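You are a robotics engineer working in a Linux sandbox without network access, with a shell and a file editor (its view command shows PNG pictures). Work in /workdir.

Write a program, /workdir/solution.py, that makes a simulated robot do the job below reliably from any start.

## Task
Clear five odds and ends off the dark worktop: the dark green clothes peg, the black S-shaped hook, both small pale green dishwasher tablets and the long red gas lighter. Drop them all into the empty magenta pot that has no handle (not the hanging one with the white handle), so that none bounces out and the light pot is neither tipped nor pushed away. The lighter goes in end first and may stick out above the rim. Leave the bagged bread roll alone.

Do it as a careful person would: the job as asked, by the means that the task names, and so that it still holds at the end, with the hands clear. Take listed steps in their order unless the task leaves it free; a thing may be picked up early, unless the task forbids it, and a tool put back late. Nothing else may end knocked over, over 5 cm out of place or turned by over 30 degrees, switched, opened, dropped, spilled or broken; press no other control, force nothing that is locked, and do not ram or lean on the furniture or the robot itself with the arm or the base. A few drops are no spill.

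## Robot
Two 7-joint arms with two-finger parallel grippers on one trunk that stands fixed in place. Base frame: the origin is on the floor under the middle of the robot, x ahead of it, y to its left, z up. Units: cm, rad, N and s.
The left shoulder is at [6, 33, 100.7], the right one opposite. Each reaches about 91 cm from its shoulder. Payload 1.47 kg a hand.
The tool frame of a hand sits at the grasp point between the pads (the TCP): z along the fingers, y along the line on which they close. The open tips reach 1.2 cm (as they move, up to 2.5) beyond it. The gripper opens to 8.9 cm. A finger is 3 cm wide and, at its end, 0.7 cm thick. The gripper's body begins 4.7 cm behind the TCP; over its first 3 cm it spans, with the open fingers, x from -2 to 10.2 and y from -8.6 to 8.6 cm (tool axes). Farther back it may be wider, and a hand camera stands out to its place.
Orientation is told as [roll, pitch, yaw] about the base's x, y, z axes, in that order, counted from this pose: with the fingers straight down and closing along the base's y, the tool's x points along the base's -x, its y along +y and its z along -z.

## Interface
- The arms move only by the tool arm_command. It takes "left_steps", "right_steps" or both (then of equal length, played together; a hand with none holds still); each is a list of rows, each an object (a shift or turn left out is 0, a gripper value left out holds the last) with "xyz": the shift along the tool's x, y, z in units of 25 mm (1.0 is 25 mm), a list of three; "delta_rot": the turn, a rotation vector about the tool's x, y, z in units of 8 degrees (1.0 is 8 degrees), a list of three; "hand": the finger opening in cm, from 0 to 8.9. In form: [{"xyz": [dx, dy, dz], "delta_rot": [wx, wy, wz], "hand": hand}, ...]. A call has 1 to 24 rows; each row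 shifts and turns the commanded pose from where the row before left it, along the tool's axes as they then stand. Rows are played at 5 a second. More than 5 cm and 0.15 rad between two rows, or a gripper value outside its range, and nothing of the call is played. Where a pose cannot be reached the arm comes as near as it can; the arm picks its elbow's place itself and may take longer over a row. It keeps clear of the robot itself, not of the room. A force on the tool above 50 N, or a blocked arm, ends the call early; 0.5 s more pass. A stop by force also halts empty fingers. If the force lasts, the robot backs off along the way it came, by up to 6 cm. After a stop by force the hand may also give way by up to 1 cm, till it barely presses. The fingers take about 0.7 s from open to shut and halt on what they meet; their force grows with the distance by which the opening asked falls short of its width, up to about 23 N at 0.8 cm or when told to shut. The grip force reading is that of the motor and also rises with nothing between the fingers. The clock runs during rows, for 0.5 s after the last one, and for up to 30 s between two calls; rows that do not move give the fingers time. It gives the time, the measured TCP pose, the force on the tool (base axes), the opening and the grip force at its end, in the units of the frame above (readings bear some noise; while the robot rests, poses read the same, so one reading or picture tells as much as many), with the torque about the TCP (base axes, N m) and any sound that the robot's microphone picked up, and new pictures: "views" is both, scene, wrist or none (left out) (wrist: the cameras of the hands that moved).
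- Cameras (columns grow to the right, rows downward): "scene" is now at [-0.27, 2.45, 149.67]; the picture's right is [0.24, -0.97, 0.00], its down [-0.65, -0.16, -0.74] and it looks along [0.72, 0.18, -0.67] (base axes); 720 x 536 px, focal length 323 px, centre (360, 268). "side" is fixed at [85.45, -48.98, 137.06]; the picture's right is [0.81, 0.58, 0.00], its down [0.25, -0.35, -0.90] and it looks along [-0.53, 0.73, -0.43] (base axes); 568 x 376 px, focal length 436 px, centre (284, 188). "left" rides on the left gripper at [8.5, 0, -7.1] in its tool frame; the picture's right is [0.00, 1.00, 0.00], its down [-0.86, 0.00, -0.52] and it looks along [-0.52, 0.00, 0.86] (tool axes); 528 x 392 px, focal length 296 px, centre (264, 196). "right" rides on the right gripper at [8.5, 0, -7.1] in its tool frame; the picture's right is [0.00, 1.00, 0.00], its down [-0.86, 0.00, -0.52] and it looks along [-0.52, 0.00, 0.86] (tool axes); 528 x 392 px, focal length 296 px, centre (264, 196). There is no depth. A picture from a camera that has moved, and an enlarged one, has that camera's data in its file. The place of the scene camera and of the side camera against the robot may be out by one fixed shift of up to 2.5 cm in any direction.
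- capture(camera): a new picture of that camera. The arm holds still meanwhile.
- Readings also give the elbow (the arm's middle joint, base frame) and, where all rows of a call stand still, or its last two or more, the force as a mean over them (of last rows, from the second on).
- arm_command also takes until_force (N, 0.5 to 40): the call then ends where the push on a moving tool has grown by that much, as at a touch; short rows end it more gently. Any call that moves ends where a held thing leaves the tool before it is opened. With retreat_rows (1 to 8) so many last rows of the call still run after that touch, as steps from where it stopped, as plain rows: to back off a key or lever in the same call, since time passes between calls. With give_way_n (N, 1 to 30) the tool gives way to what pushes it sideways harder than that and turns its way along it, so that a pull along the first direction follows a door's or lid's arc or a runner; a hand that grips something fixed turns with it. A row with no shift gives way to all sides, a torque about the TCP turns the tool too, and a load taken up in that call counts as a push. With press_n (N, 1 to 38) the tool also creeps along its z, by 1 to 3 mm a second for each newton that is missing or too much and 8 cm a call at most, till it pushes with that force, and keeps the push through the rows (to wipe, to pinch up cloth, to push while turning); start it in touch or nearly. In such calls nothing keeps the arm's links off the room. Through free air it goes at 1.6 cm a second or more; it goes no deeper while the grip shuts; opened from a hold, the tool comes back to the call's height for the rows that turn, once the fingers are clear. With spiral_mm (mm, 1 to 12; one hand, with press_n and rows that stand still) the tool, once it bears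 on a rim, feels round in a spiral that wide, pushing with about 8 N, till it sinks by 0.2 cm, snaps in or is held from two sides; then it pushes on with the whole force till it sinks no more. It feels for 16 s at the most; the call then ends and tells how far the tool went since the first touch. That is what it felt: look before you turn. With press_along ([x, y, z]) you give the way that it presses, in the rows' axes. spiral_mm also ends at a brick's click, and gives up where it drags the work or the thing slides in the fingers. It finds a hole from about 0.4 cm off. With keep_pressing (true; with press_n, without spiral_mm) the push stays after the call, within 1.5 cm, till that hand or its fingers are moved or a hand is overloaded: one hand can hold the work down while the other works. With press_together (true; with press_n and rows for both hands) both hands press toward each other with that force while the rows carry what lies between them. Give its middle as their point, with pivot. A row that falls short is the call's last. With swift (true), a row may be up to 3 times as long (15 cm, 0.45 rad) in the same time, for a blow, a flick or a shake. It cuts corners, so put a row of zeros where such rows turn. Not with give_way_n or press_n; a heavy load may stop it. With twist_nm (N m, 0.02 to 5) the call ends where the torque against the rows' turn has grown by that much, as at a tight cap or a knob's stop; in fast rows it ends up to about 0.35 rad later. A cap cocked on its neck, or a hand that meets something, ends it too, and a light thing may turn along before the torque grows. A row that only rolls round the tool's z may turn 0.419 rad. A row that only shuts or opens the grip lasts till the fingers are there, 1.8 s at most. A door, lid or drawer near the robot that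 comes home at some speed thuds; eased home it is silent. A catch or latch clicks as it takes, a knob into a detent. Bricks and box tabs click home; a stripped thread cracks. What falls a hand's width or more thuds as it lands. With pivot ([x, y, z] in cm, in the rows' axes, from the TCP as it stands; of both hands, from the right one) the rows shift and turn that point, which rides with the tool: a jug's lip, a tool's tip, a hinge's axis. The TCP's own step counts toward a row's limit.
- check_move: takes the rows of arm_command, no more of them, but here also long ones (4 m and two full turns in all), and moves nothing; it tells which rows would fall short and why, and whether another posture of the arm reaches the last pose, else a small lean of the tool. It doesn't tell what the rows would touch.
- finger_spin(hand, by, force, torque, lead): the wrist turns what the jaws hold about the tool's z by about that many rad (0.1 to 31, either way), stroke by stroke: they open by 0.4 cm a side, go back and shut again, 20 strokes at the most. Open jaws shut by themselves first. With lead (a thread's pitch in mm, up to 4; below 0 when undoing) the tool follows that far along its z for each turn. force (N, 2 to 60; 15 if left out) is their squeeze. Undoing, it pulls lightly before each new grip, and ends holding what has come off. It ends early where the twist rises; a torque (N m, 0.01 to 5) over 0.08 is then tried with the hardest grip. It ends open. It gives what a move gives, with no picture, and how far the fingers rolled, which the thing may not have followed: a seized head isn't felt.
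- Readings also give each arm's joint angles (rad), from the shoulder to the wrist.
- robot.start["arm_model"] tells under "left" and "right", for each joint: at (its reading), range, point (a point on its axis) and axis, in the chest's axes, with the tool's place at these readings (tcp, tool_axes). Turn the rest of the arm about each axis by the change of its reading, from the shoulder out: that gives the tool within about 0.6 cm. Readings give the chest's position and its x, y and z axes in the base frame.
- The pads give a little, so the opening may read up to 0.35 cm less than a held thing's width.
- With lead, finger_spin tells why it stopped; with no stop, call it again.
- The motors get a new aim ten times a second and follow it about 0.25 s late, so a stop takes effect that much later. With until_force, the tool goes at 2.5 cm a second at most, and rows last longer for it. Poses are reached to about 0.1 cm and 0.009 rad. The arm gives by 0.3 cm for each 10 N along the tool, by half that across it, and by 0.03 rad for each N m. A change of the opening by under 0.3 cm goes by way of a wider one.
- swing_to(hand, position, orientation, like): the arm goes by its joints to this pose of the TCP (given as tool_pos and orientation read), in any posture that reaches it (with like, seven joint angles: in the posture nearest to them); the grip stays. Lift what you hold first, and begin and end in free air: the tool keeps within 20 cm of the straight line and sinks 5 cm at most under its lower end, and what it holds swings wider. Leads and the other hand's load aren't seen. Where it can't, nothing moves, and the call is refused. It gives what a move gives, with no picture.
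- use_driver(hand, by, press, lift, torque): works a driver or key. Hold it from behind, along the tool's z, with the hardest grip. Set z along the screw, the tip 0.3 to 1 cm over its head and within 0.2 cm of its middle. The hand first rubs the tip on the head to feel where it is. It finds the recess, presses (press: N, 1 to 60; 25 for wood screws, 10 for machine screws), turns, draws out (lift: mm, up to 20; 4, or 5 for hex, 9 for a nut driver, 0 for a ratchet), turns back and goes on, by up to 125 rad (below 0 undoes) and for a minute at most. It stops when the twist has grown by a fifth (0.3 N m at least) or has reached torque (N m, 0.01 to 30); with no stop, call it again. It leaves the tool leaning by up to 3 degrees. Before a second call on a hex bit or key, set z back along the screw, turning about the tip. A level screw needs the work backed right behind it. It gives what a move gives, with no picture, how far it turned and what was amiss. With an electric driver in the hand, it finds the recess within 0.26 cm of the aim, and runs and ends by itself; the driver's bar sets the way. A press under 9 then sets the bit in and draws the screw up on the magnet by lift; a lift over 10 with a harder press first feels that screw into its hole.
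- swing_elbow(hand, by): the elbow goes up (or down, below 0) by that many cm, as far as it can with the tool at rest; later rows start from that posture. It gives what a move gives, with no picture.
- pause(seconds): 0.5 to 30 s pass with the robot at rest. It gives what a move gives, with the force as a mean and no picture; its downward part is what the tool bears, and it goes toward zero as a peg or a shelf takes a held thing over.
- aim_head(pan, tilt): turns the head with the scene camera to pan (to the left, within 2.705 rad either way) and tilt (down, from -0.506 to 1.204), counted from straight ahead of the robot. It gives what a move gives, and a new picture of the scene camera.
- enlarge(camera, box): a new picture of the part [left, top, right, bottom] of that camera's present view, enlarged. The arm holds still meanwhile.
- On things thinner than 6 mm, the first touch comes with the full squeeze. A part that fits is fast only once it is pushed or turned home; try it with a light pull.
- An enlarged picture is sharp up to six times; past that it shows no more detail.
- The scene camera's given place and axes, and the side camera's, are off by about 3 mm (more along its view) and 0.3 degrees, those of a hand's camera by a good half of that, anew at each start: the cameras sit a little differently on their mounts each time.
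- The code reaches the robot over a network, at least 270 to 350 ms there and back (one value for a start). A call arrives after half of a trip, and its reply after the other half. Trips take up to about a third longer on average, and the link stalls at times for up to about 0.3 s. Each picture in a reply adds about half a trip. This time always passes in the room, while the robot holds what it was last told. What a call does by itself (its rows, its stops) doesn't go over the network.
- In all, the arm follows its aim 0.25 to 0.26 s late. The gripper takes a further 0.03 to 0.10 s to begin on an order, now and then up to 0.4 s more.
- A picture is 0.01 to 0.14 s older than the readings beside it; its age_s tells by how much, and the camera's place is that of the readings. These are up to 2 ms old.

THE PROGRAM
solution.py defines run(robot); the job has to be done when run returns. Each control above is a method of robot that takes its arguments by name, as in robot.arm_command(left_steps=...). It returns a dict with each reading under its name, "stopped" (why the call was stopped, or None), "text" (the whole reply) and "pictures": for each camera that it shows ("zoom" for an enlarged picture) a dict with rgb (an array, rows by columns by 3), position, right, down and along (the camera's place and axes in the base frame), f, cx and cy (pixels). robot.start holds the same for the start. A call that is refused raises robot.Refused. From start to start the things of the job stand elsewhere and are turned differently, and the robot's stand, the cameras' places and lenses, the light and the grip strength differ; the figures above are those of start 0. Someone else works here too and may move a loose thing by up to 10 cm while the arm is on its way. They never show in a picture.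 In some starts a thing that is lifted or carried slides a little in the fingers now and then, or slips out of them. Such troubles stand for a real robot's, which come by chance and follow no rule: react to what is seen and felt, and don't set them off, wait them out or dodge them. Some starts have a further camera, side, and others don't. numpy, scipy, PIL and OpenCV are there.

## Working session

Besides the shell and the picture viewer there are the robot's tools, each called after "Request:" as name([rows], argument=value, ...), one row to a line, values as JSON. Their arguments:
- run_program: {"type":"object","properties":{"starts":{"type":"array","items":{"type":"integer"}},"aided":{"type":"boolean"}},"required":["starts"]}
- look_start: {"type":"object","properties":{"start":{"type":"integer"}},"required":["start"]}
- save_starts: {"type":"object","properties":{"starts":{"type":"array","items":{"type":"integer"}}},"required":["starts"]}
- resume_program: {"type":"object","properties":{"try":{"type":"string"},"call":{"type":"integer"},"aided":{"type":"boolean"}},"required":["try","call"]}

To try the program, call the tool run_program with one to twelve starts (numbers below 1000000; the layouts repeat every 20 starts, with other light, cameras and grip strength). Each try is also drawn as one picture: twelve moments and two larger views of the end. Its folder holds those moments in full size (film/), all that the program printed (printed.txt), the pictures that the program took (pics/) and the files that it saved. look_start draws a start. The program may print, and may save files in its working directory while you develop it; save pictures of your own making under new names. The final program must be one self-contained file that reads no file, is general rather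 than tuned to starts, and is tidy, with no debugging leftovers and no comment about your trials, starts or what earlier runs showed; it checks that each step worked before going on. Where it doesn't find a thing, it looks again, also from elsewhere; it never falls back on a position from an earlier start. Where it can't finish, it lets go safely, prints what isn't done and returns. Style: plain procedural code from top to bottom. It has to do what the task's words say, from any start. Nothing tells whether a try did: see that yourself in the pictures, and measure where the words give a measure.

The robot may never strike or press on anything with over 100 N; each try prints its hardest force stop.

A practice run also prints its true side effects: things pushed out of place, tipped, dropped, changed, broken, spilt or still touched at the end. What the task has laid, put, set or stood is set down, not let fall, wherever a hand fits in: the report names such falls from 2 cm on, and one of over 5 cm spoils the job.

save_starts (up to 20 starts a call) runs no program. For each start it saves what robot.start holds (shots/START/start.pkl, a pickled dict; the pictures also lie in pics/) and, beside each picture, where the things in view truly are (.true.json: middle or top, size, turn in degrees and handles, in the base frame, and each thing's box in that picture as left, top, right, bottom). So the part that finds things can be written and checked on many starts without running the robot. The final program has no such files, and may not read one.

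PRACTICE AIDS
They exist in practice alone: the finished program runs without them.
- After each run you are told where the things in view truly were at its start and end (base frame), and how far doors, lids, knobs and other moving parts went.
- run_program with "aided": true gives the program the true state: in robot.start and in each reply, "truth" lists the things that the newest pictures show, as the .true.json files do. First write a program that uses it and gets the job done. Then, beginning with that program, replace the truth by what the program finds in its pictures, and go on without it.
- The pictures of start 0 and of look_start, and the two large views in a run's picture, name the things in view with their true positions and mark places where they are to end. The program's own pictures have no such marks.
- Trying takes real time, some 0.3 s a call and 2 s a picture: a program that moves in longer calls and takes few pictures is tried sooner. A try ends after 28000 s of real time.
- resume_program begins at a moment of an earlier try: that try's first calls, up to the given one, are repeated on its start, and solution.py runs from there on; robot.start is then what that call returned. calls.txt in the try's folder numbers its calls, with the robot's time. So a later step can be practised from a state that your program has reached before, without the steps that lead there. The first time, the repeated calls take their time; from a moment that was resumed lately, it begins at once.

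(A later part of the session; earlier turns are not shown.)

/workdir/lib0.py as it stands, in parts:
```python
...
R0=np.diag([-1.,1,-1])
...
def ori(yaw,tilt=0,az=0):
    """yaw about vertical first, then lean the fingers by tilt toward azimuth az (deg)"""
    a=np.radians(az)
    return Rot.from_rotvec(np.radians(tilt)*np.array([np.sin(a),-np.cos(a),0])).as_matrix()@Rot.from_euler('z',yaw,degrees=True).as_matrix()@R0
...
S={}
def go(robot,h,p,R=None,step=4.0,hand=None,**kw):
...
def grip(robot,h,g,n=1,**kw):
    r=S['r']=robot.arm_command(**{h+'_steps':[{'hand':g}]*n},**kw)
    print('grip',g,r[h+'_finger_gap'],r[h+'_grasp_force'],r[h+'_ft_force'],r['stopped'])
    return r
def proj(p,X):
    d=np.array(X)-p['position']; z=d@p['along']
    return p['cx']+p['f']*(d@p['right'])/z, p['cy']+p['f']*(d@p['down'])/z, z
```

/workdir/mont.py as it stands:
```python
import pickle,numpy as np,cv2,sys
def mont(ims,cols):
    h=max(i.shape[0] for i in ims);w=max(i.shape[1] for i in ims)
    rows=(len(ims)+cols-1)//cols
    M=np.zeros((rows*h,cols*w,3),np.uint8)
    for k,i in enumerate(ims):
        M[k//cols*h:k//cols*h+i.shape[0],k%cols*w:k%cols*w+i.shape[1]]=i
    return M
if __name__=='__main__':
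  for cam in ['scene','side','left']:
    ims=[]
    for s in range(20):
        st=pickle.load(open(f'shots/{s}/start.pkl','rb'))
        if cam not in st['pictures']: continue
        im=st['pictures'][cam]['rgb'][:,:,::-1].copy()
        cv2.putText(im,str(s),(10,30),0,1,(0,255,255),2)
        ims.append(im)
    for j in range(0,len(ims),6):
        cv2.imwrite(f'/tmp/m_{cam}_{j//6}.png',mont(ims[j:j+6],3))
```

View /workdir/runs/003_start0/film.png

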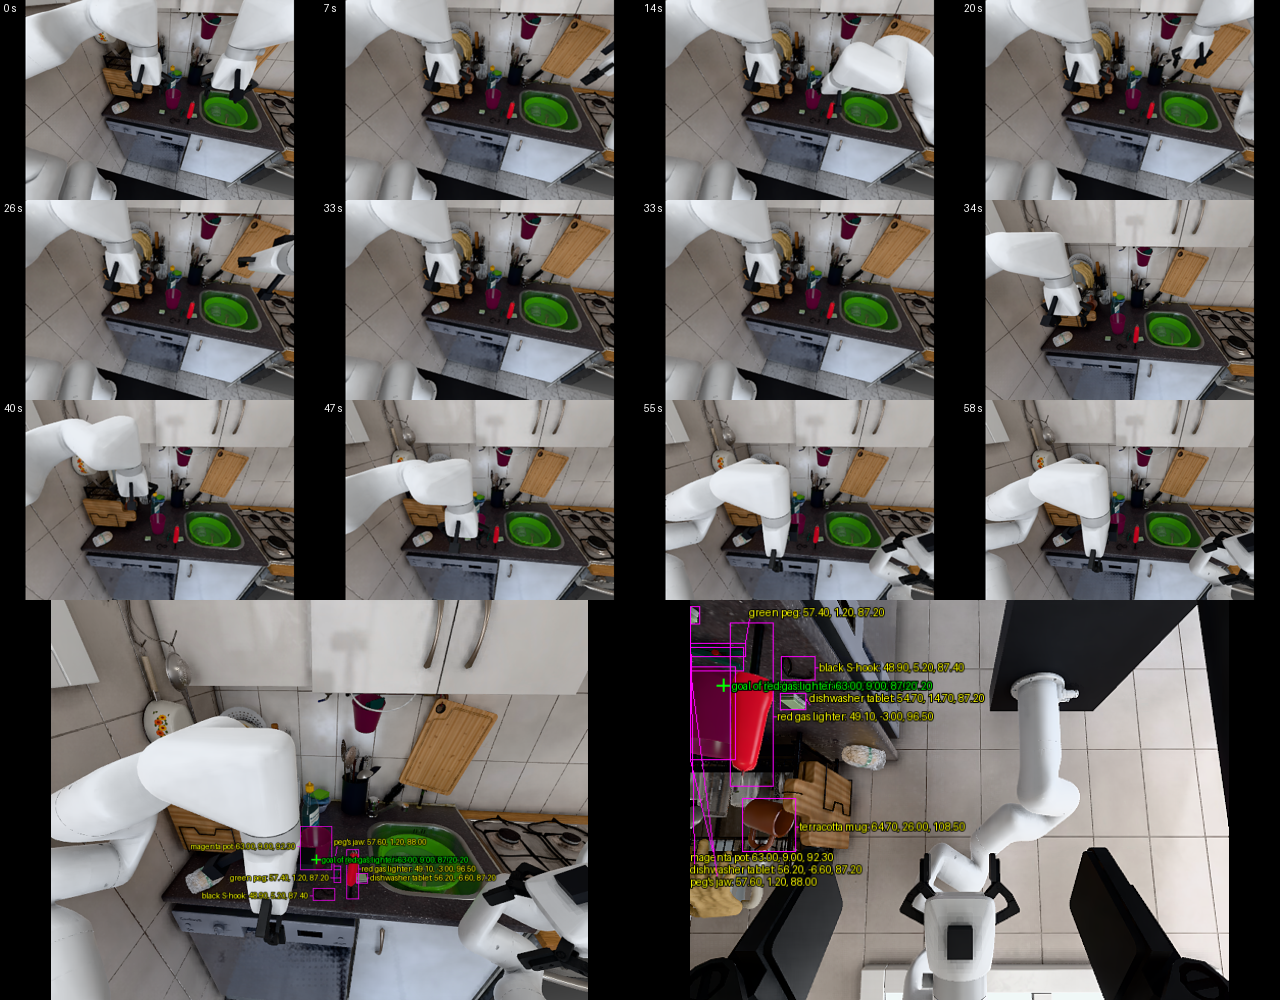

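```bash
cd /workdir; python3 -c "
import glob,cv2
from mont import mont
fs=[f for f in sorted(glob.glob('runs/003_start0/pics/*.png')) if 'zoom' not in f and '000' not in f and 'scene' not in f]
ims=[]
for f in fs:
    i=cv2.imread(f); cv2.putText(i,f[-13:-4],(5,20),0,0.7,(0,255,255),2); ims.append(i)
cv2.imwrite('/tmp/a.png',mont(ims,4))"
```

```text
(no output)
```

View /tmp/a.png

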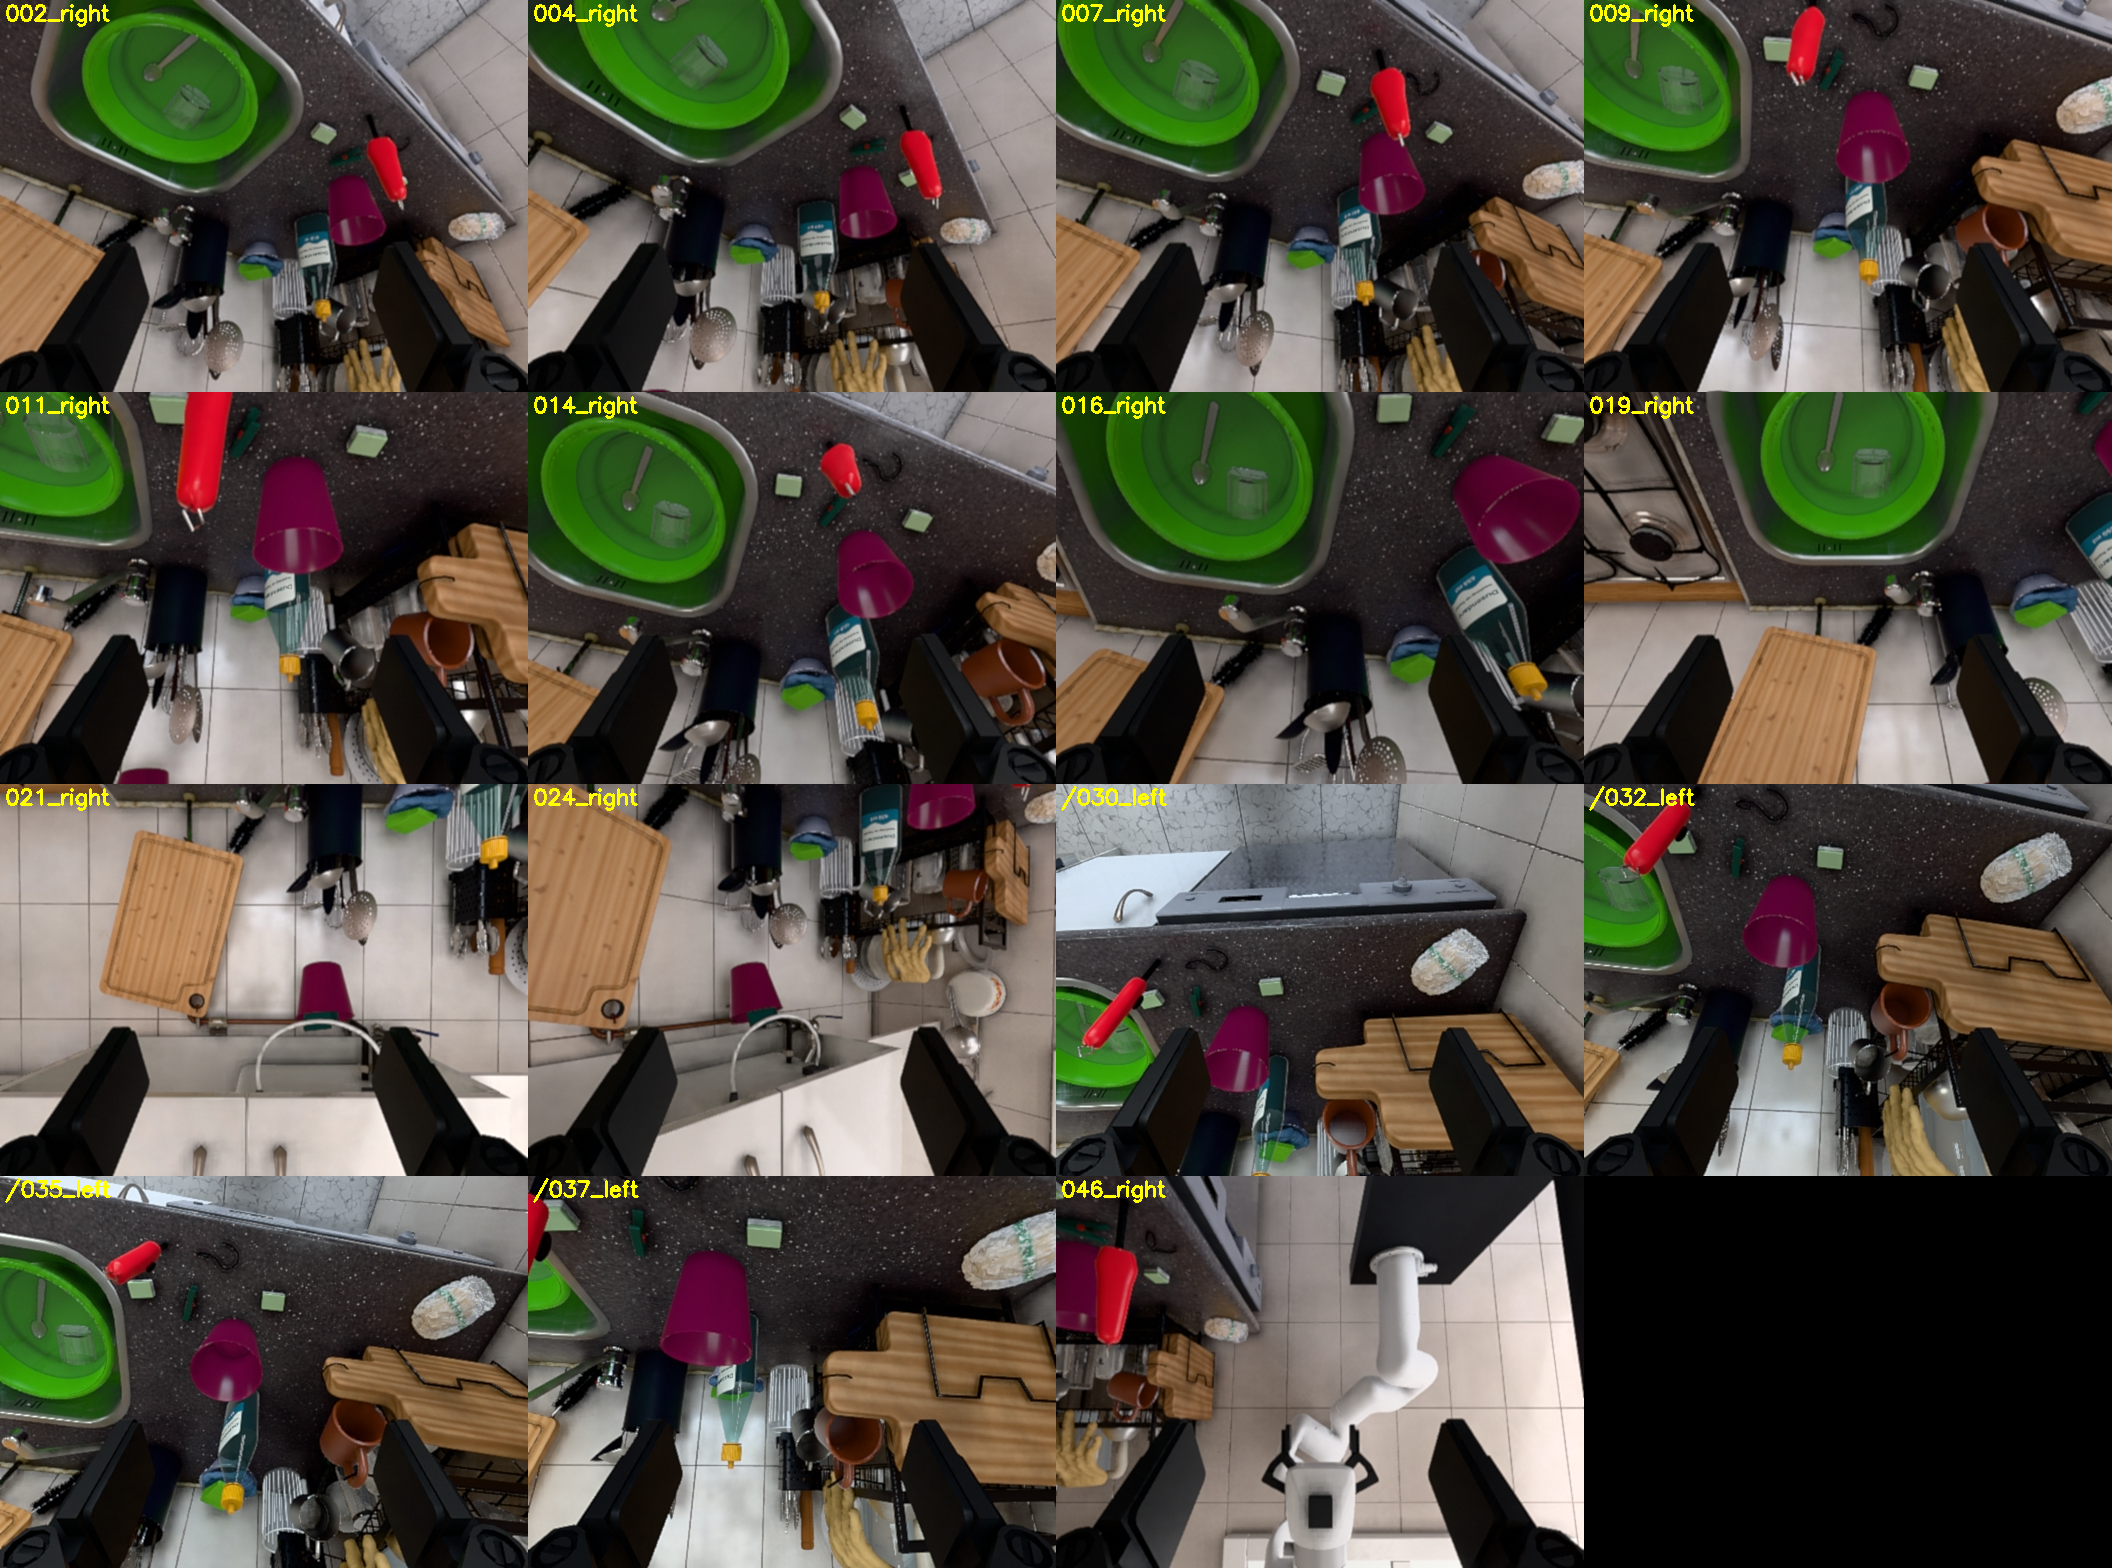

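```bash
cd /workdir; cat > tri.py <<'E'
import json,numpy as np,glob,cv2
def load(f):
    p=json.load(open(f.replace('.png','.json')))
    p={k:(np.array(v) if isinstance(v,list) else v) for k,v in p.items()}
    p['rgb']=cv2.imread(f)[:,:,::-1].copy(); return p
def ray(p,u,v):
    d=p['along']+p['right']*(u-p['cx'])/p['f']+p['down']*(v-p['cy'])/p['f']; return d/np.linalg.norm(d)
def tri(obs):
    A=np.zeros((3,3));b=np.zeros(3);L=[]
    for p,u,v in obs:
        d=ray(p,u,v);M=np.eye(3)-np.outer(d,d);A+=M;b+=M@p['position'];L.append((M,p['position']))
    X=np.linalg.solve(A,b); return X.round(1),[round(float(np.linalg.norm(M@(X-o))),2) for M,o in L]
if __name__=='__main__':
    fs=[f for f in sorted(glob.glob('runs/003_start0/pics/*.png')) if 'zoom' not in f and '000' not in f and 'scene' not in f]
    P=[load(f) for f in fs]
    def o(x,y): return P[y//392*4+x//528],x%528,y%392
    def T(n,*pts): print(n,*tri([o(*p) for p in pts]))
    def Z(n,x,y,z=86.5):
        p,u,v=o(x,y);d=ray(p,u,v);print(n,(p['position']+d*(z-p['position'][2])/d[2]).round(1))
    T('cap',(323,308),(821,300),(1365,291),(1868,269),(289,665),(866,714),(1527,680),(1791,1053),(232,1496),(731,1453))
    T('paddle tip',(1973,178),(418,576),(978,606),(1316,1063),(1877,950),(323,1373),(823,1370))
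    T('tap top',(181,225),(672,203),(1213,218),(1724,213),(693,660),(1294,643))
    T('spout',(1160,204),(1665,181),(628,631),(1230,618),(10,1444))
    T('skimmer',(226,348),(713,334),(1253,335),(186,706),(360,917),(787,925))
    T('jug',(1393,303),(1920,279),(340,654),(1868,1057),(312,1513))
    T('sponge',(258,267),(752,251),(1309,256),(1832,244),(804,693),(1410,668),(2046,611))
    T('hang pot bottom',(321,965),(752,965))
    T('cupboard corner',(246,1099),(781,1091))
    T('handleL',(280,1149),(810,1130))
    T('jar rim near',(1758,277),(174,647),(724,711),(1338,697),(336,865),(756,872))
    T('white holder bottom',(290,265),(780,247),(1846,1010),(284,1471),(788,1368))
    Z('sink left',1299,90);Z('sink left',758,500);Z('sink left',1356,450);Z('sink back',1260,594);Z('sink left',131,1370)
    Z('edge',1200,922);Z('edge',1500,912);Z('corner',1524,912);Z('wall',1496,1005)
    Z('rack foot',334,612);Z('back wall',1640,1040);Z('back wall',1800,604)
    Z('bottle base',1438,566);Z('bottle base',1480,546);Z('bottle base',293,218);Z('bottle base',325,216)
    p=P[14]
    Z('wall floor',1330,1400,0)
    P=[load('runs/003_start0/pics/000_left.png')]
    Z('wall floor',367,55,0);Z('wall floor',377,2,0)
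E
python3 tri.py
cat > kin.py <<'E'
import numpy as np,pickle
from scipy.spatial.transform import Rotation as Rot
st=pickle.load(open('shots/0/start.pkl','rb'))
def fk(m,q,base):
    R=np.eye(3);t=np.array(base,float);P=[];A=[]
    for i in range(7):
        a=np.array(m['axis'][i]);p=np.array(m['point'][i])
        P.append(R@p+t);A.append(R@a)
        Q=Rot.from_rotvec(a/np.linalg.norm(a)*(q[i]-m['at'][i])).as_matrix()
        t=t+R@(p-Q@p);R=R@Q
    return R@np.array(m['tcp'])+t,R@np.array(m['tool_axes']).T,np.array(P),np.array(A)
if __name__=='__main__':
    np.set_printoptions(precision=3,suppress=True)
    for h in ['left','right']:
        m=st['arm_model'][h]
        for x in fk(m,np.zeros(7),[0,0,100.7]): print(x)
    from lib0 import ori
    m=st['arm_model']['right']
    seq=[([45,-30,125],40,20,40),([55,-30,122],60,25,60),([45,-15,125],30,20,30),([45,0,125],15,20,15),([45,0,115],15,35,15),([52,-10,128],20,0,20),([60,-15,122],10,10,10),([55,-30,125],0,20,0),([45,-20,130],0,60,0),([50,-40,130],45,60,45),([25,-40,125],0,0,0)]
    import re
    Q=[np.array(m['at'])]+[np.array(eval(re.search(r'q (\[.*?\])',l).group(1))) for l in open('runs/003_start0/printed.txt') if l.startswith('right')]
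    for k,(p1,y,t,az) in enumerate(seq):
        q=Q[k].copy();p0,Ra,_,_=fk(m,q,[0,0,100.7]);Rb=ori(y,t,az);w=Rot.from_matrix(Rb@Ra.T).as_rotvec()
        for s in np.linspace(0,1,60):
            p,R,P,A=fk(m,q,[0,0,100.7])
            J=np.vstack([np.cross(A,p-P).T/100,A.T])
            e=np.r_[(p0+s*(p1-p0)-p)/100,Rot.from_matrix(Rot.from_rotvec(w*s).as_matrix()@Ra@R.T).as_rotvec()]
            q+=J.T@np.linalg.solve(J@J.T+1e-5*np.eye(6),e)
        print(q,Q[k+1])
E
python3 kin.py
```

```text
cap [ 76.4  12.1 108.6] [0.1, 0.17, 0.15, 0.12, 0.01, 0.14, 0.17, 0.21, 0.11, 0.12]
paddle tip [ 58.9  21.9 100.8] [0.76, 0.15, 0.27, 0.57, 0.03, 0.09, 0.05]
tap top [ 94.3 -14.3  91.6] [1.02, 0.27, 0.31, 1.22, 0.75, 1.31]
spout [ 80.1 -23.4  99.6] [0.94, 4.12, 0.81, 1.35, 1.25]
skimmer [ 91.3  -1.7 114.8] [0.83, 0.2, 0.6, 0.97, 0.22, 0.3]
jug [ 84.7  26.2 104.9] [0.97, 0.37, 0.76, 0.72, 0.56]
sponge [95.6 10.2 93.7] [0.64, 0.59, 0.49, 0.04, 0.22, 1.47, 0.85]
hang pot bottom [ 96.   -8.1 124.1] [0.01, 0.01]
cupboard corner [ 70.1 -22.1 141. ] [0.15, 0.15]
handleL [ 68.9 -18.  146.7] [0.12, 0.12]
jar rim near [ 96.7  -5.5 102.5] [0.82, 0.31, 1.63, 0.69, 0.91, 0.89]
white holder bottom [97.4 24.6 86.1] [1.04, 0.62, 0.55, 0.93, 0.28]
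sink left [ 59.8 -10.4  86.5]
sink left [ 59.9 -10.6  86.5]
sink left [61.4 -9.9 86.5]
sink back [ 89.3 -21.3  86.5]
sink left [72.5 -9.9 86.5]
edge [42.5  5.5 86.5]
edge [43.2 50.2 86.5]
corner [43.4 53.8 86.5]
wall [61.4 55.  86.5]
rack foot [110.3  39.   86.5]
back wall [123.3 -34.5  86.5]
back wall [102.8 -41.7  86.5]
bottle base [77.3  8.8 86.5]
bottle base [72.3 13.8 86.5]
bottle base [79.1  8.  86.5]
bottle base [73.3 13.5 86.5]
wall floor [ -33.7 1760.9    0. ]
wall floor [39.5 55.7  0. ]
wall floor [22.3 56.2  0. ]
[ -4.115  32.992 188.935]
[[-1. -0. -0.]
 [ 0. -1. -0.]
 [-0. -0.  1.]]
[[  6.     33.    100.7  ]
 [  6.     33.    100.7  ]
 [  6.     32.997 130.001]
 [ 11.246  33.003 129.997]
 [  3.488  33.    164.246]
 [  3.488  33.    164.246]
 [ -4.118  32.993 173.955]]
[[ 0.  0. -1.]
 [-0.  1.  0.]
 [ 0.  0. -1.]
 [-0.  1.  0.]
 [-0. -0. -1.]
 [-0.  1.  0.]
 [ 0.  0. -1.]]
[ -4.094 -32.998 188.939]
[[-1.  0.  0.]
 [-0. -1. -0.]
 [ 0. -0.  1.]]
[[  6.    -33.    100.7  ]
 [  6.    -33.    100.7  ]
 [  5.995 -33.001 130.004]
 [ 11.243 -33.    129.998]
 [  3.495 -32.998 164.258]
 [  3.495 -32.998 164.258]
 [ -4.094 -32.996 173.959]]
[[ 0.  0.  1.]
 [ 0.  1.  0.]
 [-0. -0.  1.]
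 [ 0.  1. -0.]
 [ 0.  0.  1.]
 [-0.  1. -0.]
 [ 0. -0.  1.]]
[ 0.839 -0.496 -0.572  1.686 -0.122  1.556 -3.577] [ 1.735 -0.962 -0.703  1.62  -0.763  1.864 -3.058]
[ 2.003 -1.046 -0.936  1.412 -0.858  1.792 -3.488] [ 2.58  -1.442 -0.26   1.464 -1.573  2.482 -3.061]
[ 2.815 -1.268 -0.418  1.524 -1.526  2.464 -2.367] [ 2.74  -1.23  -0.478  1.524 -1.445  2.389 -2.372]
[ 3.093 -1.014 -0.795  1.229 -1.564  2.27  -2.102] [ 2.918 -0.843 -0.986  1.239 -1.272  2.059 -2.135]
[ 2.621 -1.107 -0.907  1.923 -1.481  1.802 -1.89 ] [ 2.62  -1.103 -0.908  1.925 -1.48   1.801 -1.887]
[ 2.935 -0.706 -1.25   0.701 -1.011  2.363 -2.578] [ 3.056 -0.73  -1.307  0.719 -1.14   2.222 -2.576]
[ 2.897 -0.821 -1.336  0.762 -1.229  2.08  -2.61 ] [ 2.909 -0.813 -1.358  0.75  -1.22   2.075 -2.615]
[ 2.129 -0.913 -0.883  1.368 -1.169  1.981 -2.445] [ 2.133 -0.913 -0.881  1.361 -1.171  1.986 -2.442]
[ 1.878 -1.065 -0.461  2.12  -1.487  1.682 -2.002] [ 1.873 -1.061 -0.464  2.119 -1.484  1.674 -2.007]
[ 1.927 -1.638 -0.403  1.779 -1.206  1.672 -3.168] [ 2.381 -1.74  -0.012  1.812 -1.592  2.084 -3.058]
[ 1.934 -1.187 -0.277  1.59  -0.574  2.656 -1.833] [ 1.934 -1.18  -0.278  1.581 -0.578  2.662 -1.841]
```

```bash
cd /workdir; cat lib0.py > solution.py; cat >> solution.py <<'E'
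def zoom(robot,cam,p,X,half):
    u,v,z=proj(p,X);h=half*p['f']/z;H,W=p['rgb'].shape[:2]
    return robot.enlarge(camera=cam,box=[int(max(0,u-h*1.35)),int(max(0,v-h)),int(min(W,u+h*1.35)),int(min(H,v+h))])
def run(robot):
    S['r']=robot.start
    go(robot,'left',[30,18,122],ori(0,59,-90)@Rot.from_euler('z',0).as_matrix()) if 0 else None
    go(robot,'right',[30,-30,112],ori(0))
    go(robot,'left',[30,12,118],ori(-60))
    go(robot,'left',[28,12,118],ori(-90,59,-90))
    for yaw in (0,-90):
        go(robot,'right',[28,-35,102],ori(yaw))
        for g in (8.9,4.5,1.2):
            r=grip(robot,'right',g)
            print(r['right_tool_pos'],r['right_orientation'])
            r=robot.capture(camera='left')
            zoom(robot,'left',r['pictures']['left'],[28,-35,109],11)
        zoom(robot,'left',r['pictures']['left'],[20,-35,118],24)
E
```

```text
(no output)
```

Request:
run_program(starts=[0], aided=true)

```text
start 0: the program ran to its end; ended at 26 s after 25 calls; force stops 0; side effects: none; picture: runs/004_start0/film.png
truly, at the start (base frame, cm): green peg middle [57.4, 1.2, 87.2], turned -12.0 degrees; magenta pot middle [63.0, 9.0, 92.3], turned -90.0 degrees; dishwasher tablet middle [54.7, 14.7, 87.2], turned 3.0 degrees; black S-hook middle [48.9, 5.2, 87.4], turned 1.0 degrees; dishwasher tablet middle [56.2, -6.6, 87.2], turned 12.0 degrees; red gas lighter middle [49.1, -3.0, 96.5], turned 146.0 degrees; lighter's button middle [50.1, -2.2, 95.8], slid to -0.0 (shut 0.0, open 0.3); terracotta mug middle [64.7, 26.0, 108.5], turned -2.0 degrees; wooden paddle board middle [58.2, 37.5, 103.2], turned -90.0 degrees; peg's jaw middle [57.6, 1.2, 88.0], turned to -0.0 degrees (shut 0.0, open 30.0); thin wooden board middle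 [60.4, 42.3, 101.8], turned -90.0 degrees; small steel bowl middle [72.5, 36.3, 114.7], turned -90.0 degrees; bread roll in a bag middle [50.7, 43.2, 88.8]; black and white mug middle [67.0, 37.2, 98.1], turned -102.0 degrees; steel plate middle [67.9, 46.8, 117.9], turned -128.0 degrees
truly, at the end (base frame, cm): green peg middle [57.4, 1.2, 87.2], turned -12.0 degrees; magenta pot middle [63.0, 9.0, 92.3], turned -90.0 degrees; dishwasher tablet middle [54.7, 14.7, 87.2], turned 3.0 degrees; black S-hook middle [48.9, 5.2, 87.4], turned 1.0 degrees; dishwasher tablet middle [56.2, -6.6, 87.2], turned 12.0 degrees; red gas lighter middle [49.1, -3.0, 96.5], turned 146.0 degrees; lighter's button middle [50.1, -2.2, 95.8], slid to -0.0 (shut 0.0, open 0.3); terracotta mug middle [64.7, 26.0, 108.5], turned -2.0 degrees; oven timer dial middle [41.9, -63.3, 75.6], turned to 0.0 degrees (shut 0.0, open 270.0); peg's jaw middle [57.6, 1.2, 88.0], turned to -0.0 degrees (shut 0.0, open 30.0); wooden paddle board middle [58.2, 37.5, 103.2], turned -90.0 degrees
truly, parts that move: lighter's button slides from 0 (shut) to 3 (open) mm: -0 at the start, -0 to -0 on the way, -0 at the end; peg's jaw turns from 0 (shut) to 30 (open) degrees: -0 at the start, -0 to -0 on the way, -0 at the end; oven timer dial turns from 0 (shut) to 270 (open) degrees: 0 at the start, 0 to 0 on the way, 0 at the end
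right t 2.1 to [ 30 -30 112] err [ 0.   0.  -0.1] 0.002 q [0.679, -0.834, -0.3, 2.232, -0.222, 1.716, -2.7] el [-7.36, -45.57, 123.89] gap 8.89 F [0.5, 0.2, 0.3] None
left t 4.7 to [ 30  12 118] err [-0.02 -0.01 -0.07] 0.005 q [1.724, -0.628, -0.595, 1.845, -0.351, 1.822, -3.06] el [10.99, 46.16, 126.9] gap 8.89 F [-0.9, -0.9, 0.0] None
left t 6.8 to [ 28  12 118] err [ 1.9  -1.28  0.11] 1.032 q [1.798, -0.721, -0.604, 1.894, -0.391, 1.749, -3.03] el [12.32, 48.19, 125.57] gap 8.89 F [0.2, 0.0, -0.5] stopped in row 3 (left hand): the arm was blocked; the commanded pose is now the measured one
right t 8.2 to [ 28 -35 102] err [0.11 0.05 0.04] 0.002 q [0.595, -1.049, -0.424, 2.578, -0.363, 1.571, -2.768] el [-11.91, -47.82, 119.32] gap 8.89 F [0.0, 0.6, -0.5] None
grip 8.9 8.89 0.2 [-0.7, 0.3, 0.6] None
[28.12, -34.94, 102.08] [0.0, 0.0, 0.0]
grip 4.5 4.44 0.1 [-0.4, -0.1, 0.0] None
[28.12, -34.97, 102.08] [0.0, 0.0, 0.0]
grip 1.2 1.18 0.1 [0.4, -0.1, 0.7] None
[28.13, -34.97, 102.08] [0.0, 0.0, 0.0]
right t 18.5 to [ 28 -35 102] err [-0.11  0.03 -0.11] 0.006 q [0.101, -0.942, -0.122, 2.604, -0.105, 1.478, -1.529] el [-14.38, -35.84, 122.21] gap 1.18 F [-0.5, 0.3, -0.9] None
grip 8.9 8.89 0.1 [-0.4, -0.8, -0.3] None
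[27.86, -34.98, 101.89] [-0.003, -0.005, -1.571]
grip 4.5 4.47 0.0 [0.0, -0.7, -0.3] None
[27.86, -34.98, 101.89] [-0.003, -0.005, -1.571]
grip 1.2 1.14 0.0 [0.3, -0.1, 0.2] None
[27.86, -34.98, 101.89] [-0.003, -0.005, -1.571]
```

```bash
cd /workdir; cat lib0.py > solution.py; cat >> solution.py <<'E'
def zoom(robot,cam,p,X,half):
    u,v,z=proj(p,X);h=half*p['f']/z;H,W=p['rgb'].shape[:2]
    return robot.enlarge(camera=cam,box=[int(max(0,u-h*1.35)),int(max(0,v-h)),int(min(W,u+h*1.35)),int(min(H,v+h))])
def run(robot):
    S['r']=robot.start
    p=robot.aim_head(pan=-0.5,tilt=0.85)['pictures']['scene']
    zoom(robot,'scene',p,[55,3,88],12)
    P=np.array([32,-6,112.])
    for a in (0,1):
        z=np.array([0.2,1,0]);z/=np.linalg.norm(z)
        v=P-p['position'];v-=z*(v@z);v/=np.linalg.norm(v)
        x=-v if a==0 else np.cross(v,z)
        R=np.c_[x,np.cross(z,x),z]
        try:
            r=S['r']=robot.swing_to(hand='right',position=P.tolist(),orientation=Rot.from_matrix(R@R0).as_euler('xyz').tolist())
        except robot.Refused as e: print(e); continue
        for g in (8.9,4.5,1.2):
            r=grip(robot,'right',g)
            print(r['right_tool_pos'],r['right_orientation'],r['right_joint angles'])
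            zoom(robot,'scene',p,P-7*z,11)
        robot.capture(camera='scene')
E
```

```text
(no output)
```

Request:
run_program(starts=[0], aided=true)

```text
start 0: the program ran to its end; ended at 20 s after 18 calls; force stops 0; side effects: none; picture: runs/005_start0/film.png
truly, at the start (base frame, cm): green peg middle [57.4, 1.2, 87.2], turned -12.0 degrees; magenta pot middle [63.0, 9.0, 92.3], turned -90.0 degrees; dishwasher tablet middle [54.7, 14.7, 87.2], turned 3.0 degrees; black S-hook middle [48.9, 5.2, 87.4], turned 1.0 degrees; dishwasher tablet middle [56.2, -6.6, 87.2], turned 12.0 degrees; red gas lighter middle [49.1, -3.0, 96.5], turned 146.0 degrees; lighter's button middle [50.1, -2.2, 95.8], slid to -0.0 (shut 0.0, open 0.3); terracotta mug middle [64.7, 26.0, 108.5], turned -2.0 degrees; wooden paddle board middle [58.2, 37.5, 103.2], turned -90.0 degrees; peg's jaw middle [57.6, 1.2, 88.0], turned to -0.0 degrees (shut 0.0, open 30.0); thin wooden board middle [60.4, 42.3, 101.8], turned -90.0 degrees; small steel bowl middle [72.5, 36.3, 114.7], turned -90.0 degrees; bread roll in a bag middle [50.7, 43.2, 88.8]; black and white mug middle [67.0, 37.2, 98.1], turned -102.0 degrees; steel plate middle [67.9, 46.8, 117.9], turned -128.0 degrees
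truly, at the end (base frame, cm): green peg middle [57.4, 1.2, 87.2], turned -12.0 degrees; magenta pot middle [63.0, 9.0, 92.3], turned -90.0 degrees; dishwasher tablet middle [54.7, 14.7, 87.2], turned 3.0 degrees; black S-hook middle [48.9, 5.2, 87.4], turned 1.0 degrees; dishwasher tablet middle [56.2, -6.6, 87.2], turned 12.0 degrees; red gas lighter middle [49.1, -3.0, 96.5], turned 146.0 degrees; lighter's button middle [50.1, -2.2, 95.8], slid to -0.0 (shut 0.0, open 0.3); terracotta mug middle [64.7, 26.0, 108.5], turned -2.0 degrees; peg's jaw middle [57.6, 1.2, 88.0], turned to -0.0 degrees (shut 0.0, open 30.0); wooden paddle board middle [58.2, 37.5, 103.2], turned -90.0 degrees; thin wooden board middle [60.4, 42.3, 101.8], turned -90.0 degrees; dishwasher start button middle [43.5, -0.8, 73.0], slid to -0.0 (shut 0.0, open 0.3); small steel bowl middle [72.5, 36.3, 114.7], turned -90.0 degrees; bread roll in a bag middle [50.7, 43.2, 88.8]; black and white mug middle [67.0, 37.2, 98.1], turned -102.0 degrees; steel plate middle [67.9, 46.8, 117.9], turned -128.0 degrees
truly, parts that move: lighter's button slides from 0 (shut) to 3 (open) mm: -0 at the start, -0 to -0 on the way, -0 at the end; peg's jaw turns from 0 (shut) to 30 (open) degrees: -0 at the start, -0 to -0 on the way, -0 at the end; dishwasher start button slides from 0 (shut) to 3 (open) mm: -0 at the start, -0 to -0 on the way, -0 at the end
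grip 8.9 8.89 0.1 [0.4, -0.2, 0.1] None
[31.99, -5.98, 111.98] [1.571, 0.829, -0.198] [-0.222, -0.951, 0.36, 2.915, 1.911, 1.515, -2.719]
grip 4.5 4.44 0.1 [1.0, 0.6, -0.2] None
[31.99, -5.98, 111.98] [1.571, 0.827, -0.197] [-0.222, -0.951, 0.36, 2.915, 1.911, 1.515, -2.719]
grip 1.2 1.17 0.1 [-0.5, 0.3, -0.8] None
[31.99, -5.98, 111.98] [1.571, 0.827, -0.197] [-0.222, -0.951, 0.36, 2.915, 1.911, 1.515, -2.719]
grip 8.9 8.84 0.0 [0.7, 0.1, -0.8] None
[32.01, -6.0, 112.0] [-1.569, 0.744, 2.944] [0.778, -0.939, -0.354, 2.876, 1.686, 0.773, -1.304]
grip 4.5 4.52 0.0 [0.5, -0.8, 0.3] None
[32.01, -6.0, 112.0] [-1.569, 0.744, 2.944] [0.778, -0.939, -0.354, 2.876, 1.686, 0.773, -1.304]
grip 1.2 1.24 0.1 [0.5, -0.6, 0.1] None
[32.01, -6.0, 112.0] [-1.569, 0.744, 2.944] [0.778, -0.939, -0.354, 2.876, 1.686, 0.773, -1.304]
```

```bash
cd /workdir; ls runs/005_start0/pics/*.png; cat > handview.py <<'E'
from tri import *
from lib0 import *
from mont import mont
fs=sorted(glob.glob('runs/005_start0/pics/*zoom.png'))
P=[load(f) for f in fs]
p=P[0];im=p['rgb'][:,:,::-1].copy()
for X in ([54.7,14.7,87.9],[56.2,-6.6,87.9],[63,9,98],[49.1,-3,86.5]):
    u,v,_=proj(p,X);cv2.circle(im,(int(u),int(v)),3,(0,255,255),-1)
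cv2.imwrite('/tmp/b.png',im)
ims=[]
for k,p in enumerate(P[1:]):
    R=Rot.from_euler('xyz',[1.571,0.827,-0.197] if k<3 else [-1.569,0.744,2.944]).as_matrix()@R0
    T=np.array([32,-6,112.]);im=p['rgb'][:,:,::-1].copy()
    im=(255*(im/255)**0.6).astype(np.uint8)
    ax=1 if k<3 else 0
    def pt(a,z):
        X=np.zeros(3);X[ax]=a;X[2]=z;u,v,_=proj(p,T+R@X);return int(u),int(v)
    for a in range(-10,13,2):
        cv2.line(im,pt(a,-22),pt(a,4),(0,0,255) if a==0 else (0,200,0),1);cv2.putText(im,str(a),pt(a,4),0,.4,(0,255,255))
    for z in range(-22,5,2):
        cv2.line(im,pt(-10,z),pt(12,z),(0,0,255) if z==0 else (0,200,0),1);cv2.putText(im,str(z),pt(-8,z),0,.4,(255,0,0))
    ims.append(im)
cv2.imwrite('/tmp/a.png',mont([ims[0],ims[1],ims[2],ims[3],ims[5],cv2.imread('/tmp/b.png')],3))
E
python3 handview.py
```

```text
runs/005_start0/pics/000_left.png
runs/005_start0/pics/000_right.png
runs/005_start0/pics/000_scene.png
runs/005_start0/pics/000_side.png
runs/005_start0/pics/001_scene.png
runs/005_start0/pics/002_zoom.png
runs/005_start0/pics/005_zoom.png
runs/005_start0/pics/008_zoom.png
runs/005_start0/pics/010_zoom.png
runs/005_start0/pics/011_scene.png
runs/005_start0/pics/014_zoom.png
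runs/005_start0/pics/017_zoom.png
runs/005_start0/pics/019_zoom.png
runs/005_start0/pics/020_scene.png
```

View /tmp/a.png

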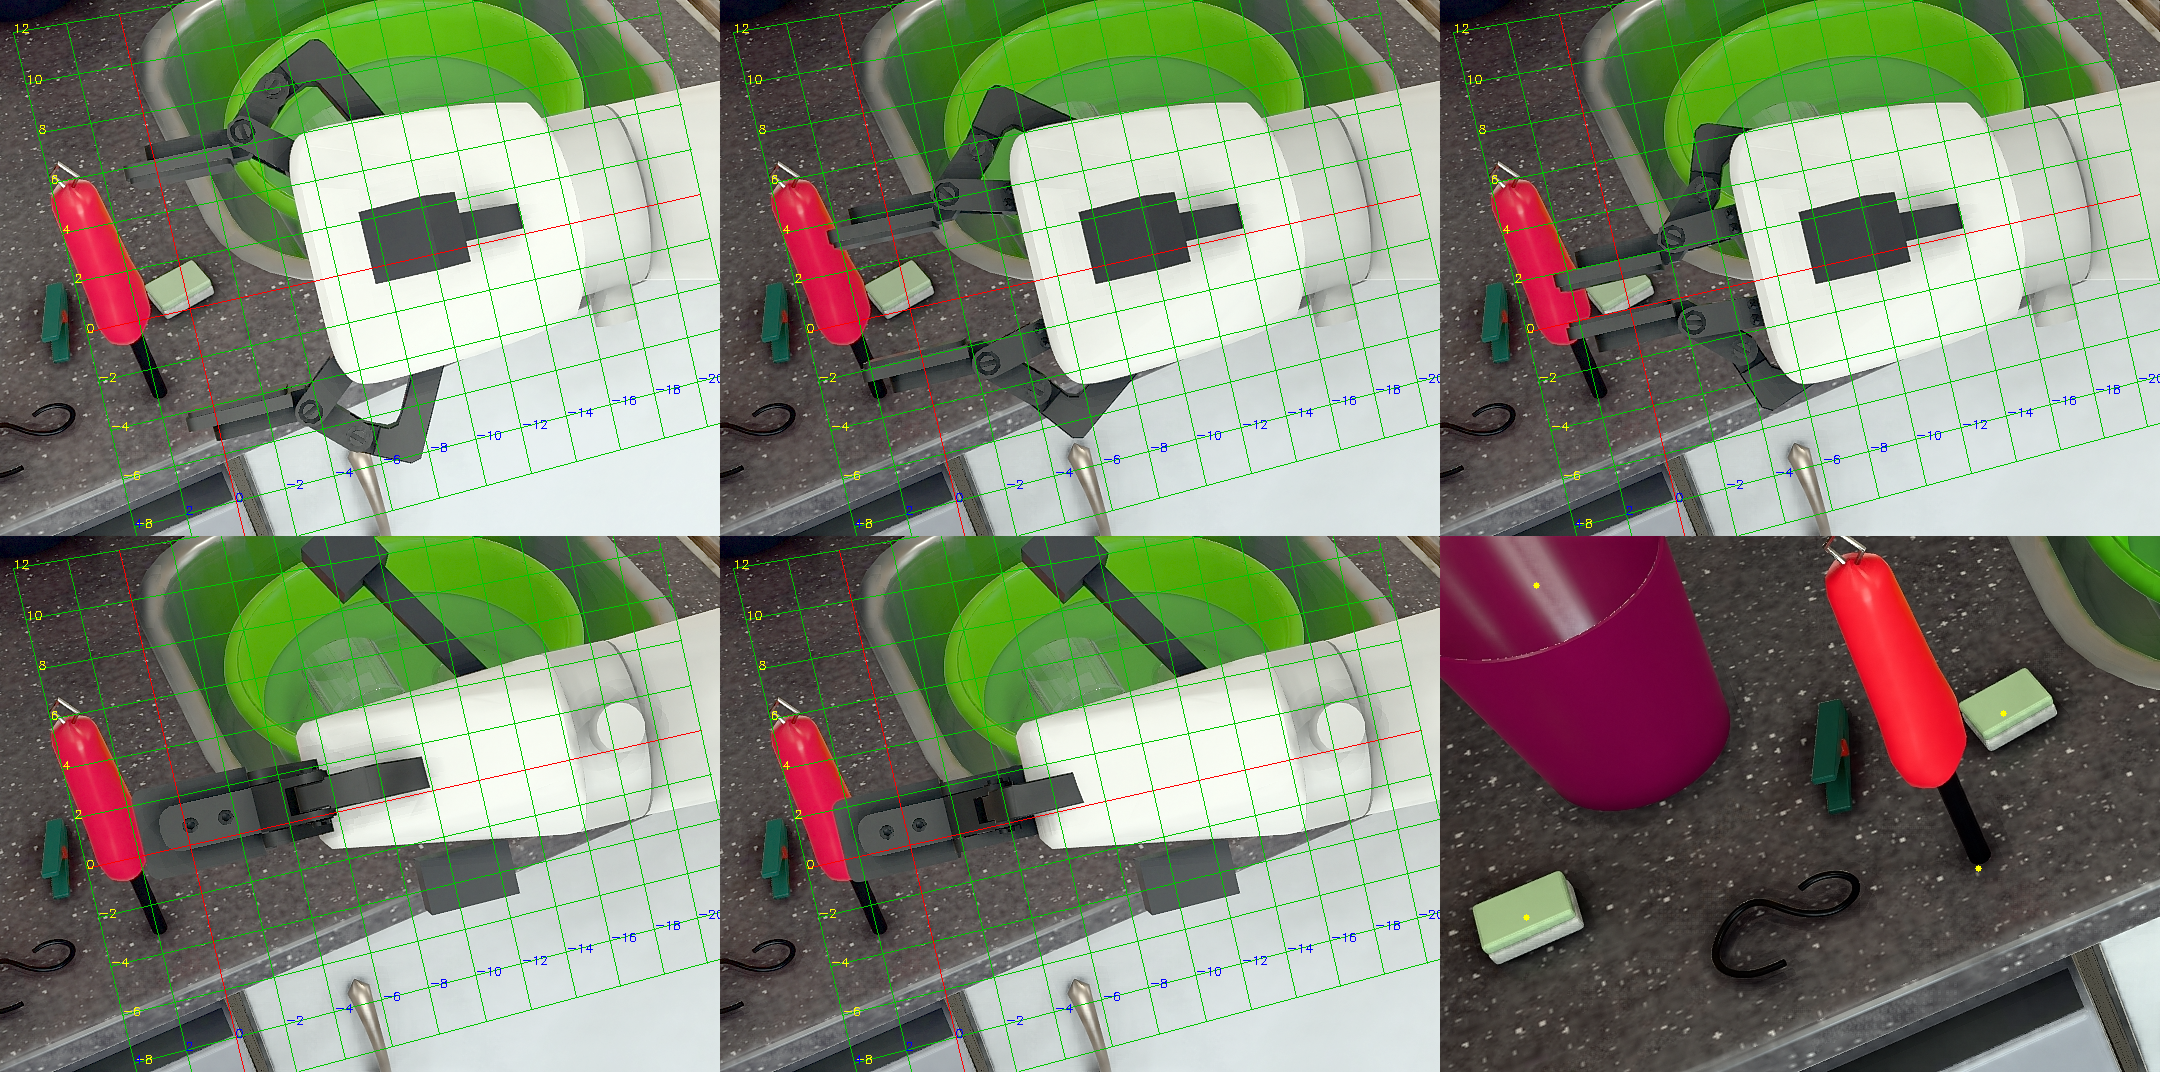

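```bash
cd /workdir; cat > t1.py <<'E'
from kin import *
np.set_printoptions(precision=2,suppress=True,linewidth=150)
m=st['arm_model']['left']
def ext(q):
    p,R,P,A=fk(m,list(q)+[0]*(7-len(q)),[0,0,100.7])
    s=np.sqrt(1-A[3][1]**2)
    return P[3],A[3],np.array([P[3][1]+k*A[3][1]+r*s for k,r in((10,4),(12,4),(12,5),(13,4))])
for n,q in [('B',[1.079,-0.59,-0.394,1.803]),('B',[1.004,-0.579,-0.354,1.799]),('B',[1.798,-0.721,-0.604,1.894]),('n',[0.82,-0.677,-0.042,2.4]),('n',[2.334,-0.986,-0.677,1.958]),('n',[1.724,-0.628,-0.595,1.845])]:
    print(n,*ext(q))
for s in range(20):
    x=pickle.load(open(f'shots/{s}/start.pkl','rb'))
    print(s,x['left_joint angles'],ext(x['left_joint angles'])[2][1].round(1),x['right_joint angles'])
E
python3 t1.py
```

```text
B [  1.98  44.77 127.74] [ 0.66  0.72 -0.21] [54.73 56.17 56.87 56.89]
B [  1.14  44.03 127.91] [ 0.64  0.75 -0.19] [54.17 55.66 56.33 56.41]
B [ 12.53  48.01 125.55] [ 0.9   0.23 -0.37] [54.21 54.67 55.64 54.9 ]
n [ -3.57  43.58 126.82] [ 0.71  0.71 -0.03] [53.47 54.89 55.59 55.59]
n [ 23.7   46.75 120.28] [ 0.8  -0.29 -0.52] [47.69 47.11 48.07 46.83]
n [ 11.    46.09 126.96] [ 0.89  0.32 -0.33] [53.1  53.74 54.69 54.06]
0 [1.127, -0.414, -0.421, 1.744, -0.168, 1.777, -2.436] 52.1 [0.806, -0.213, -0.157, 1.587, -0.033, 1.765, -2.496]
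1 [0.553, -0.176, 0.159, 1.23, 0.031, 2.084, -2.416] 44.0 [1.129, -0.368, -0.424, 1.607, -0.155, 1.869, -2.456]
2 [1.304, -0.34, -0.545, 1.424, -0.192, 2.004, -2.438] 50.3 [1.103, -0.227, -0.421, 1.4, -0.099, 1.948, -2.487]
3 [0.698, -0.447, -0.037, 1.478, -0.019, 2.11, -2.487] 50.2 [0.688, -0.185, 0.093, 1.386, 0.019, 1.941, -2.354]
4 [0.979, -0.216, -0.332, 1.396, -0.075, 1.95, -2.513] 47.1 [0.698, -0.215, 0.059, 1.372, 0.014, 1.983, -2.381]
5 [1.339, -0.438, -0.527, 1.382, -0.255, 2.129, -2.426] 52.5 [0.969, -0.229, -0.307, 1.496, -0.072, 1.864, -2.492]
6 [0.939, -0.23, -0.283, 1.508, -0.066, 1.854, -2.496] 47.2 [0.679, -0.234, 0.068, 1.4, 0.017, 1.976, -2.391]
7 [0.998, -0.337, -0.333, 1.644, -0.112, 1.815, -2.487] 49.9 [1.121, -0.349, -0.422, 1.553, -0.148, 1.906, -2.468]
8 [0.75, -0.333, -0.182, 1.552, -0.063, 1.918, -2.583] 49.1 [0.665, -0.161, 0.079, 1.215, 0.014, 2.087, -2.391]
9 [0.768, -0.349, -0.049, 1.449, -0.019, 2.042, -2.428] 48.4 [0.7, -0.168, 0.068, 1.288, 0.012, 2.021, -2.37]
10 [0.648, -0.332, -0.112, 1.548, -0.038, 1.923, -2.613] 48.6 [0.937, -0.208, -0.284, 1.445, -0.061, 1.895, -2.503]
11 [0.867, -0.335, -0.246, 1.625, -0.084, 1.84, -2.529] 49.5 [0.667, -0.276, 0.072, 1.492, 0.021, 1.923, -2.398]
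12 [0.517, -0.527, 0.087, 1.791, 0.045, 1.876, -2.536] 49.8 [0.976, -0.264, -0.311, 1.567, -0.082, 1.826, -2.487]
13 [0.995, -0.223, -0.335, 1.436, -0.077, 1.916, -2.499] 47.2 [1.262, -0.419, -0.499, 1.552, -0.211, 1.955, -2.423]
14 [0.923, -0.321, -0.284, 1.588, -0.093, 1.861, -2.517] 49.4 [1.0, -0.288, -0.325, 1.634, -0.093, 1.78, -2.473]
15 [0.723, -0.302, 0.005, 1.452, 0.002, 1.991, -2.414] 47.1 [1.251, -0.4, -0.497, 1.492, -0.204, 1.995, -2.44]
16 [0.983, -0.344, -0.328, 1.604, -0.113, 1.862, -2.501] 50.1 [1.148, -0.433, -0.433, 1.689, -0.183, 1.847, -2.44]
17 [0.693, -0.218, 0.023, 1.244, 0.005, 2.114, -2.423] 45.4 [1.072, -0.283, -0.384, 1.56, -0.108, 1.843, -2.468]
18 [0.682, -0.391, -0.131, 1.726, -0.051, 1.803, -2.592] 49.8 [1.148, -0.419, -0.433, 1.707, -0.176, 1.815, -2.436]
19 [0.815, -0.347, -0.079, 1.438, -0.03, 2.049, -2.414] 48.5 [1.148, -0.447, -0.433, 1.747, -0.188, 1.801, -2.431]
```

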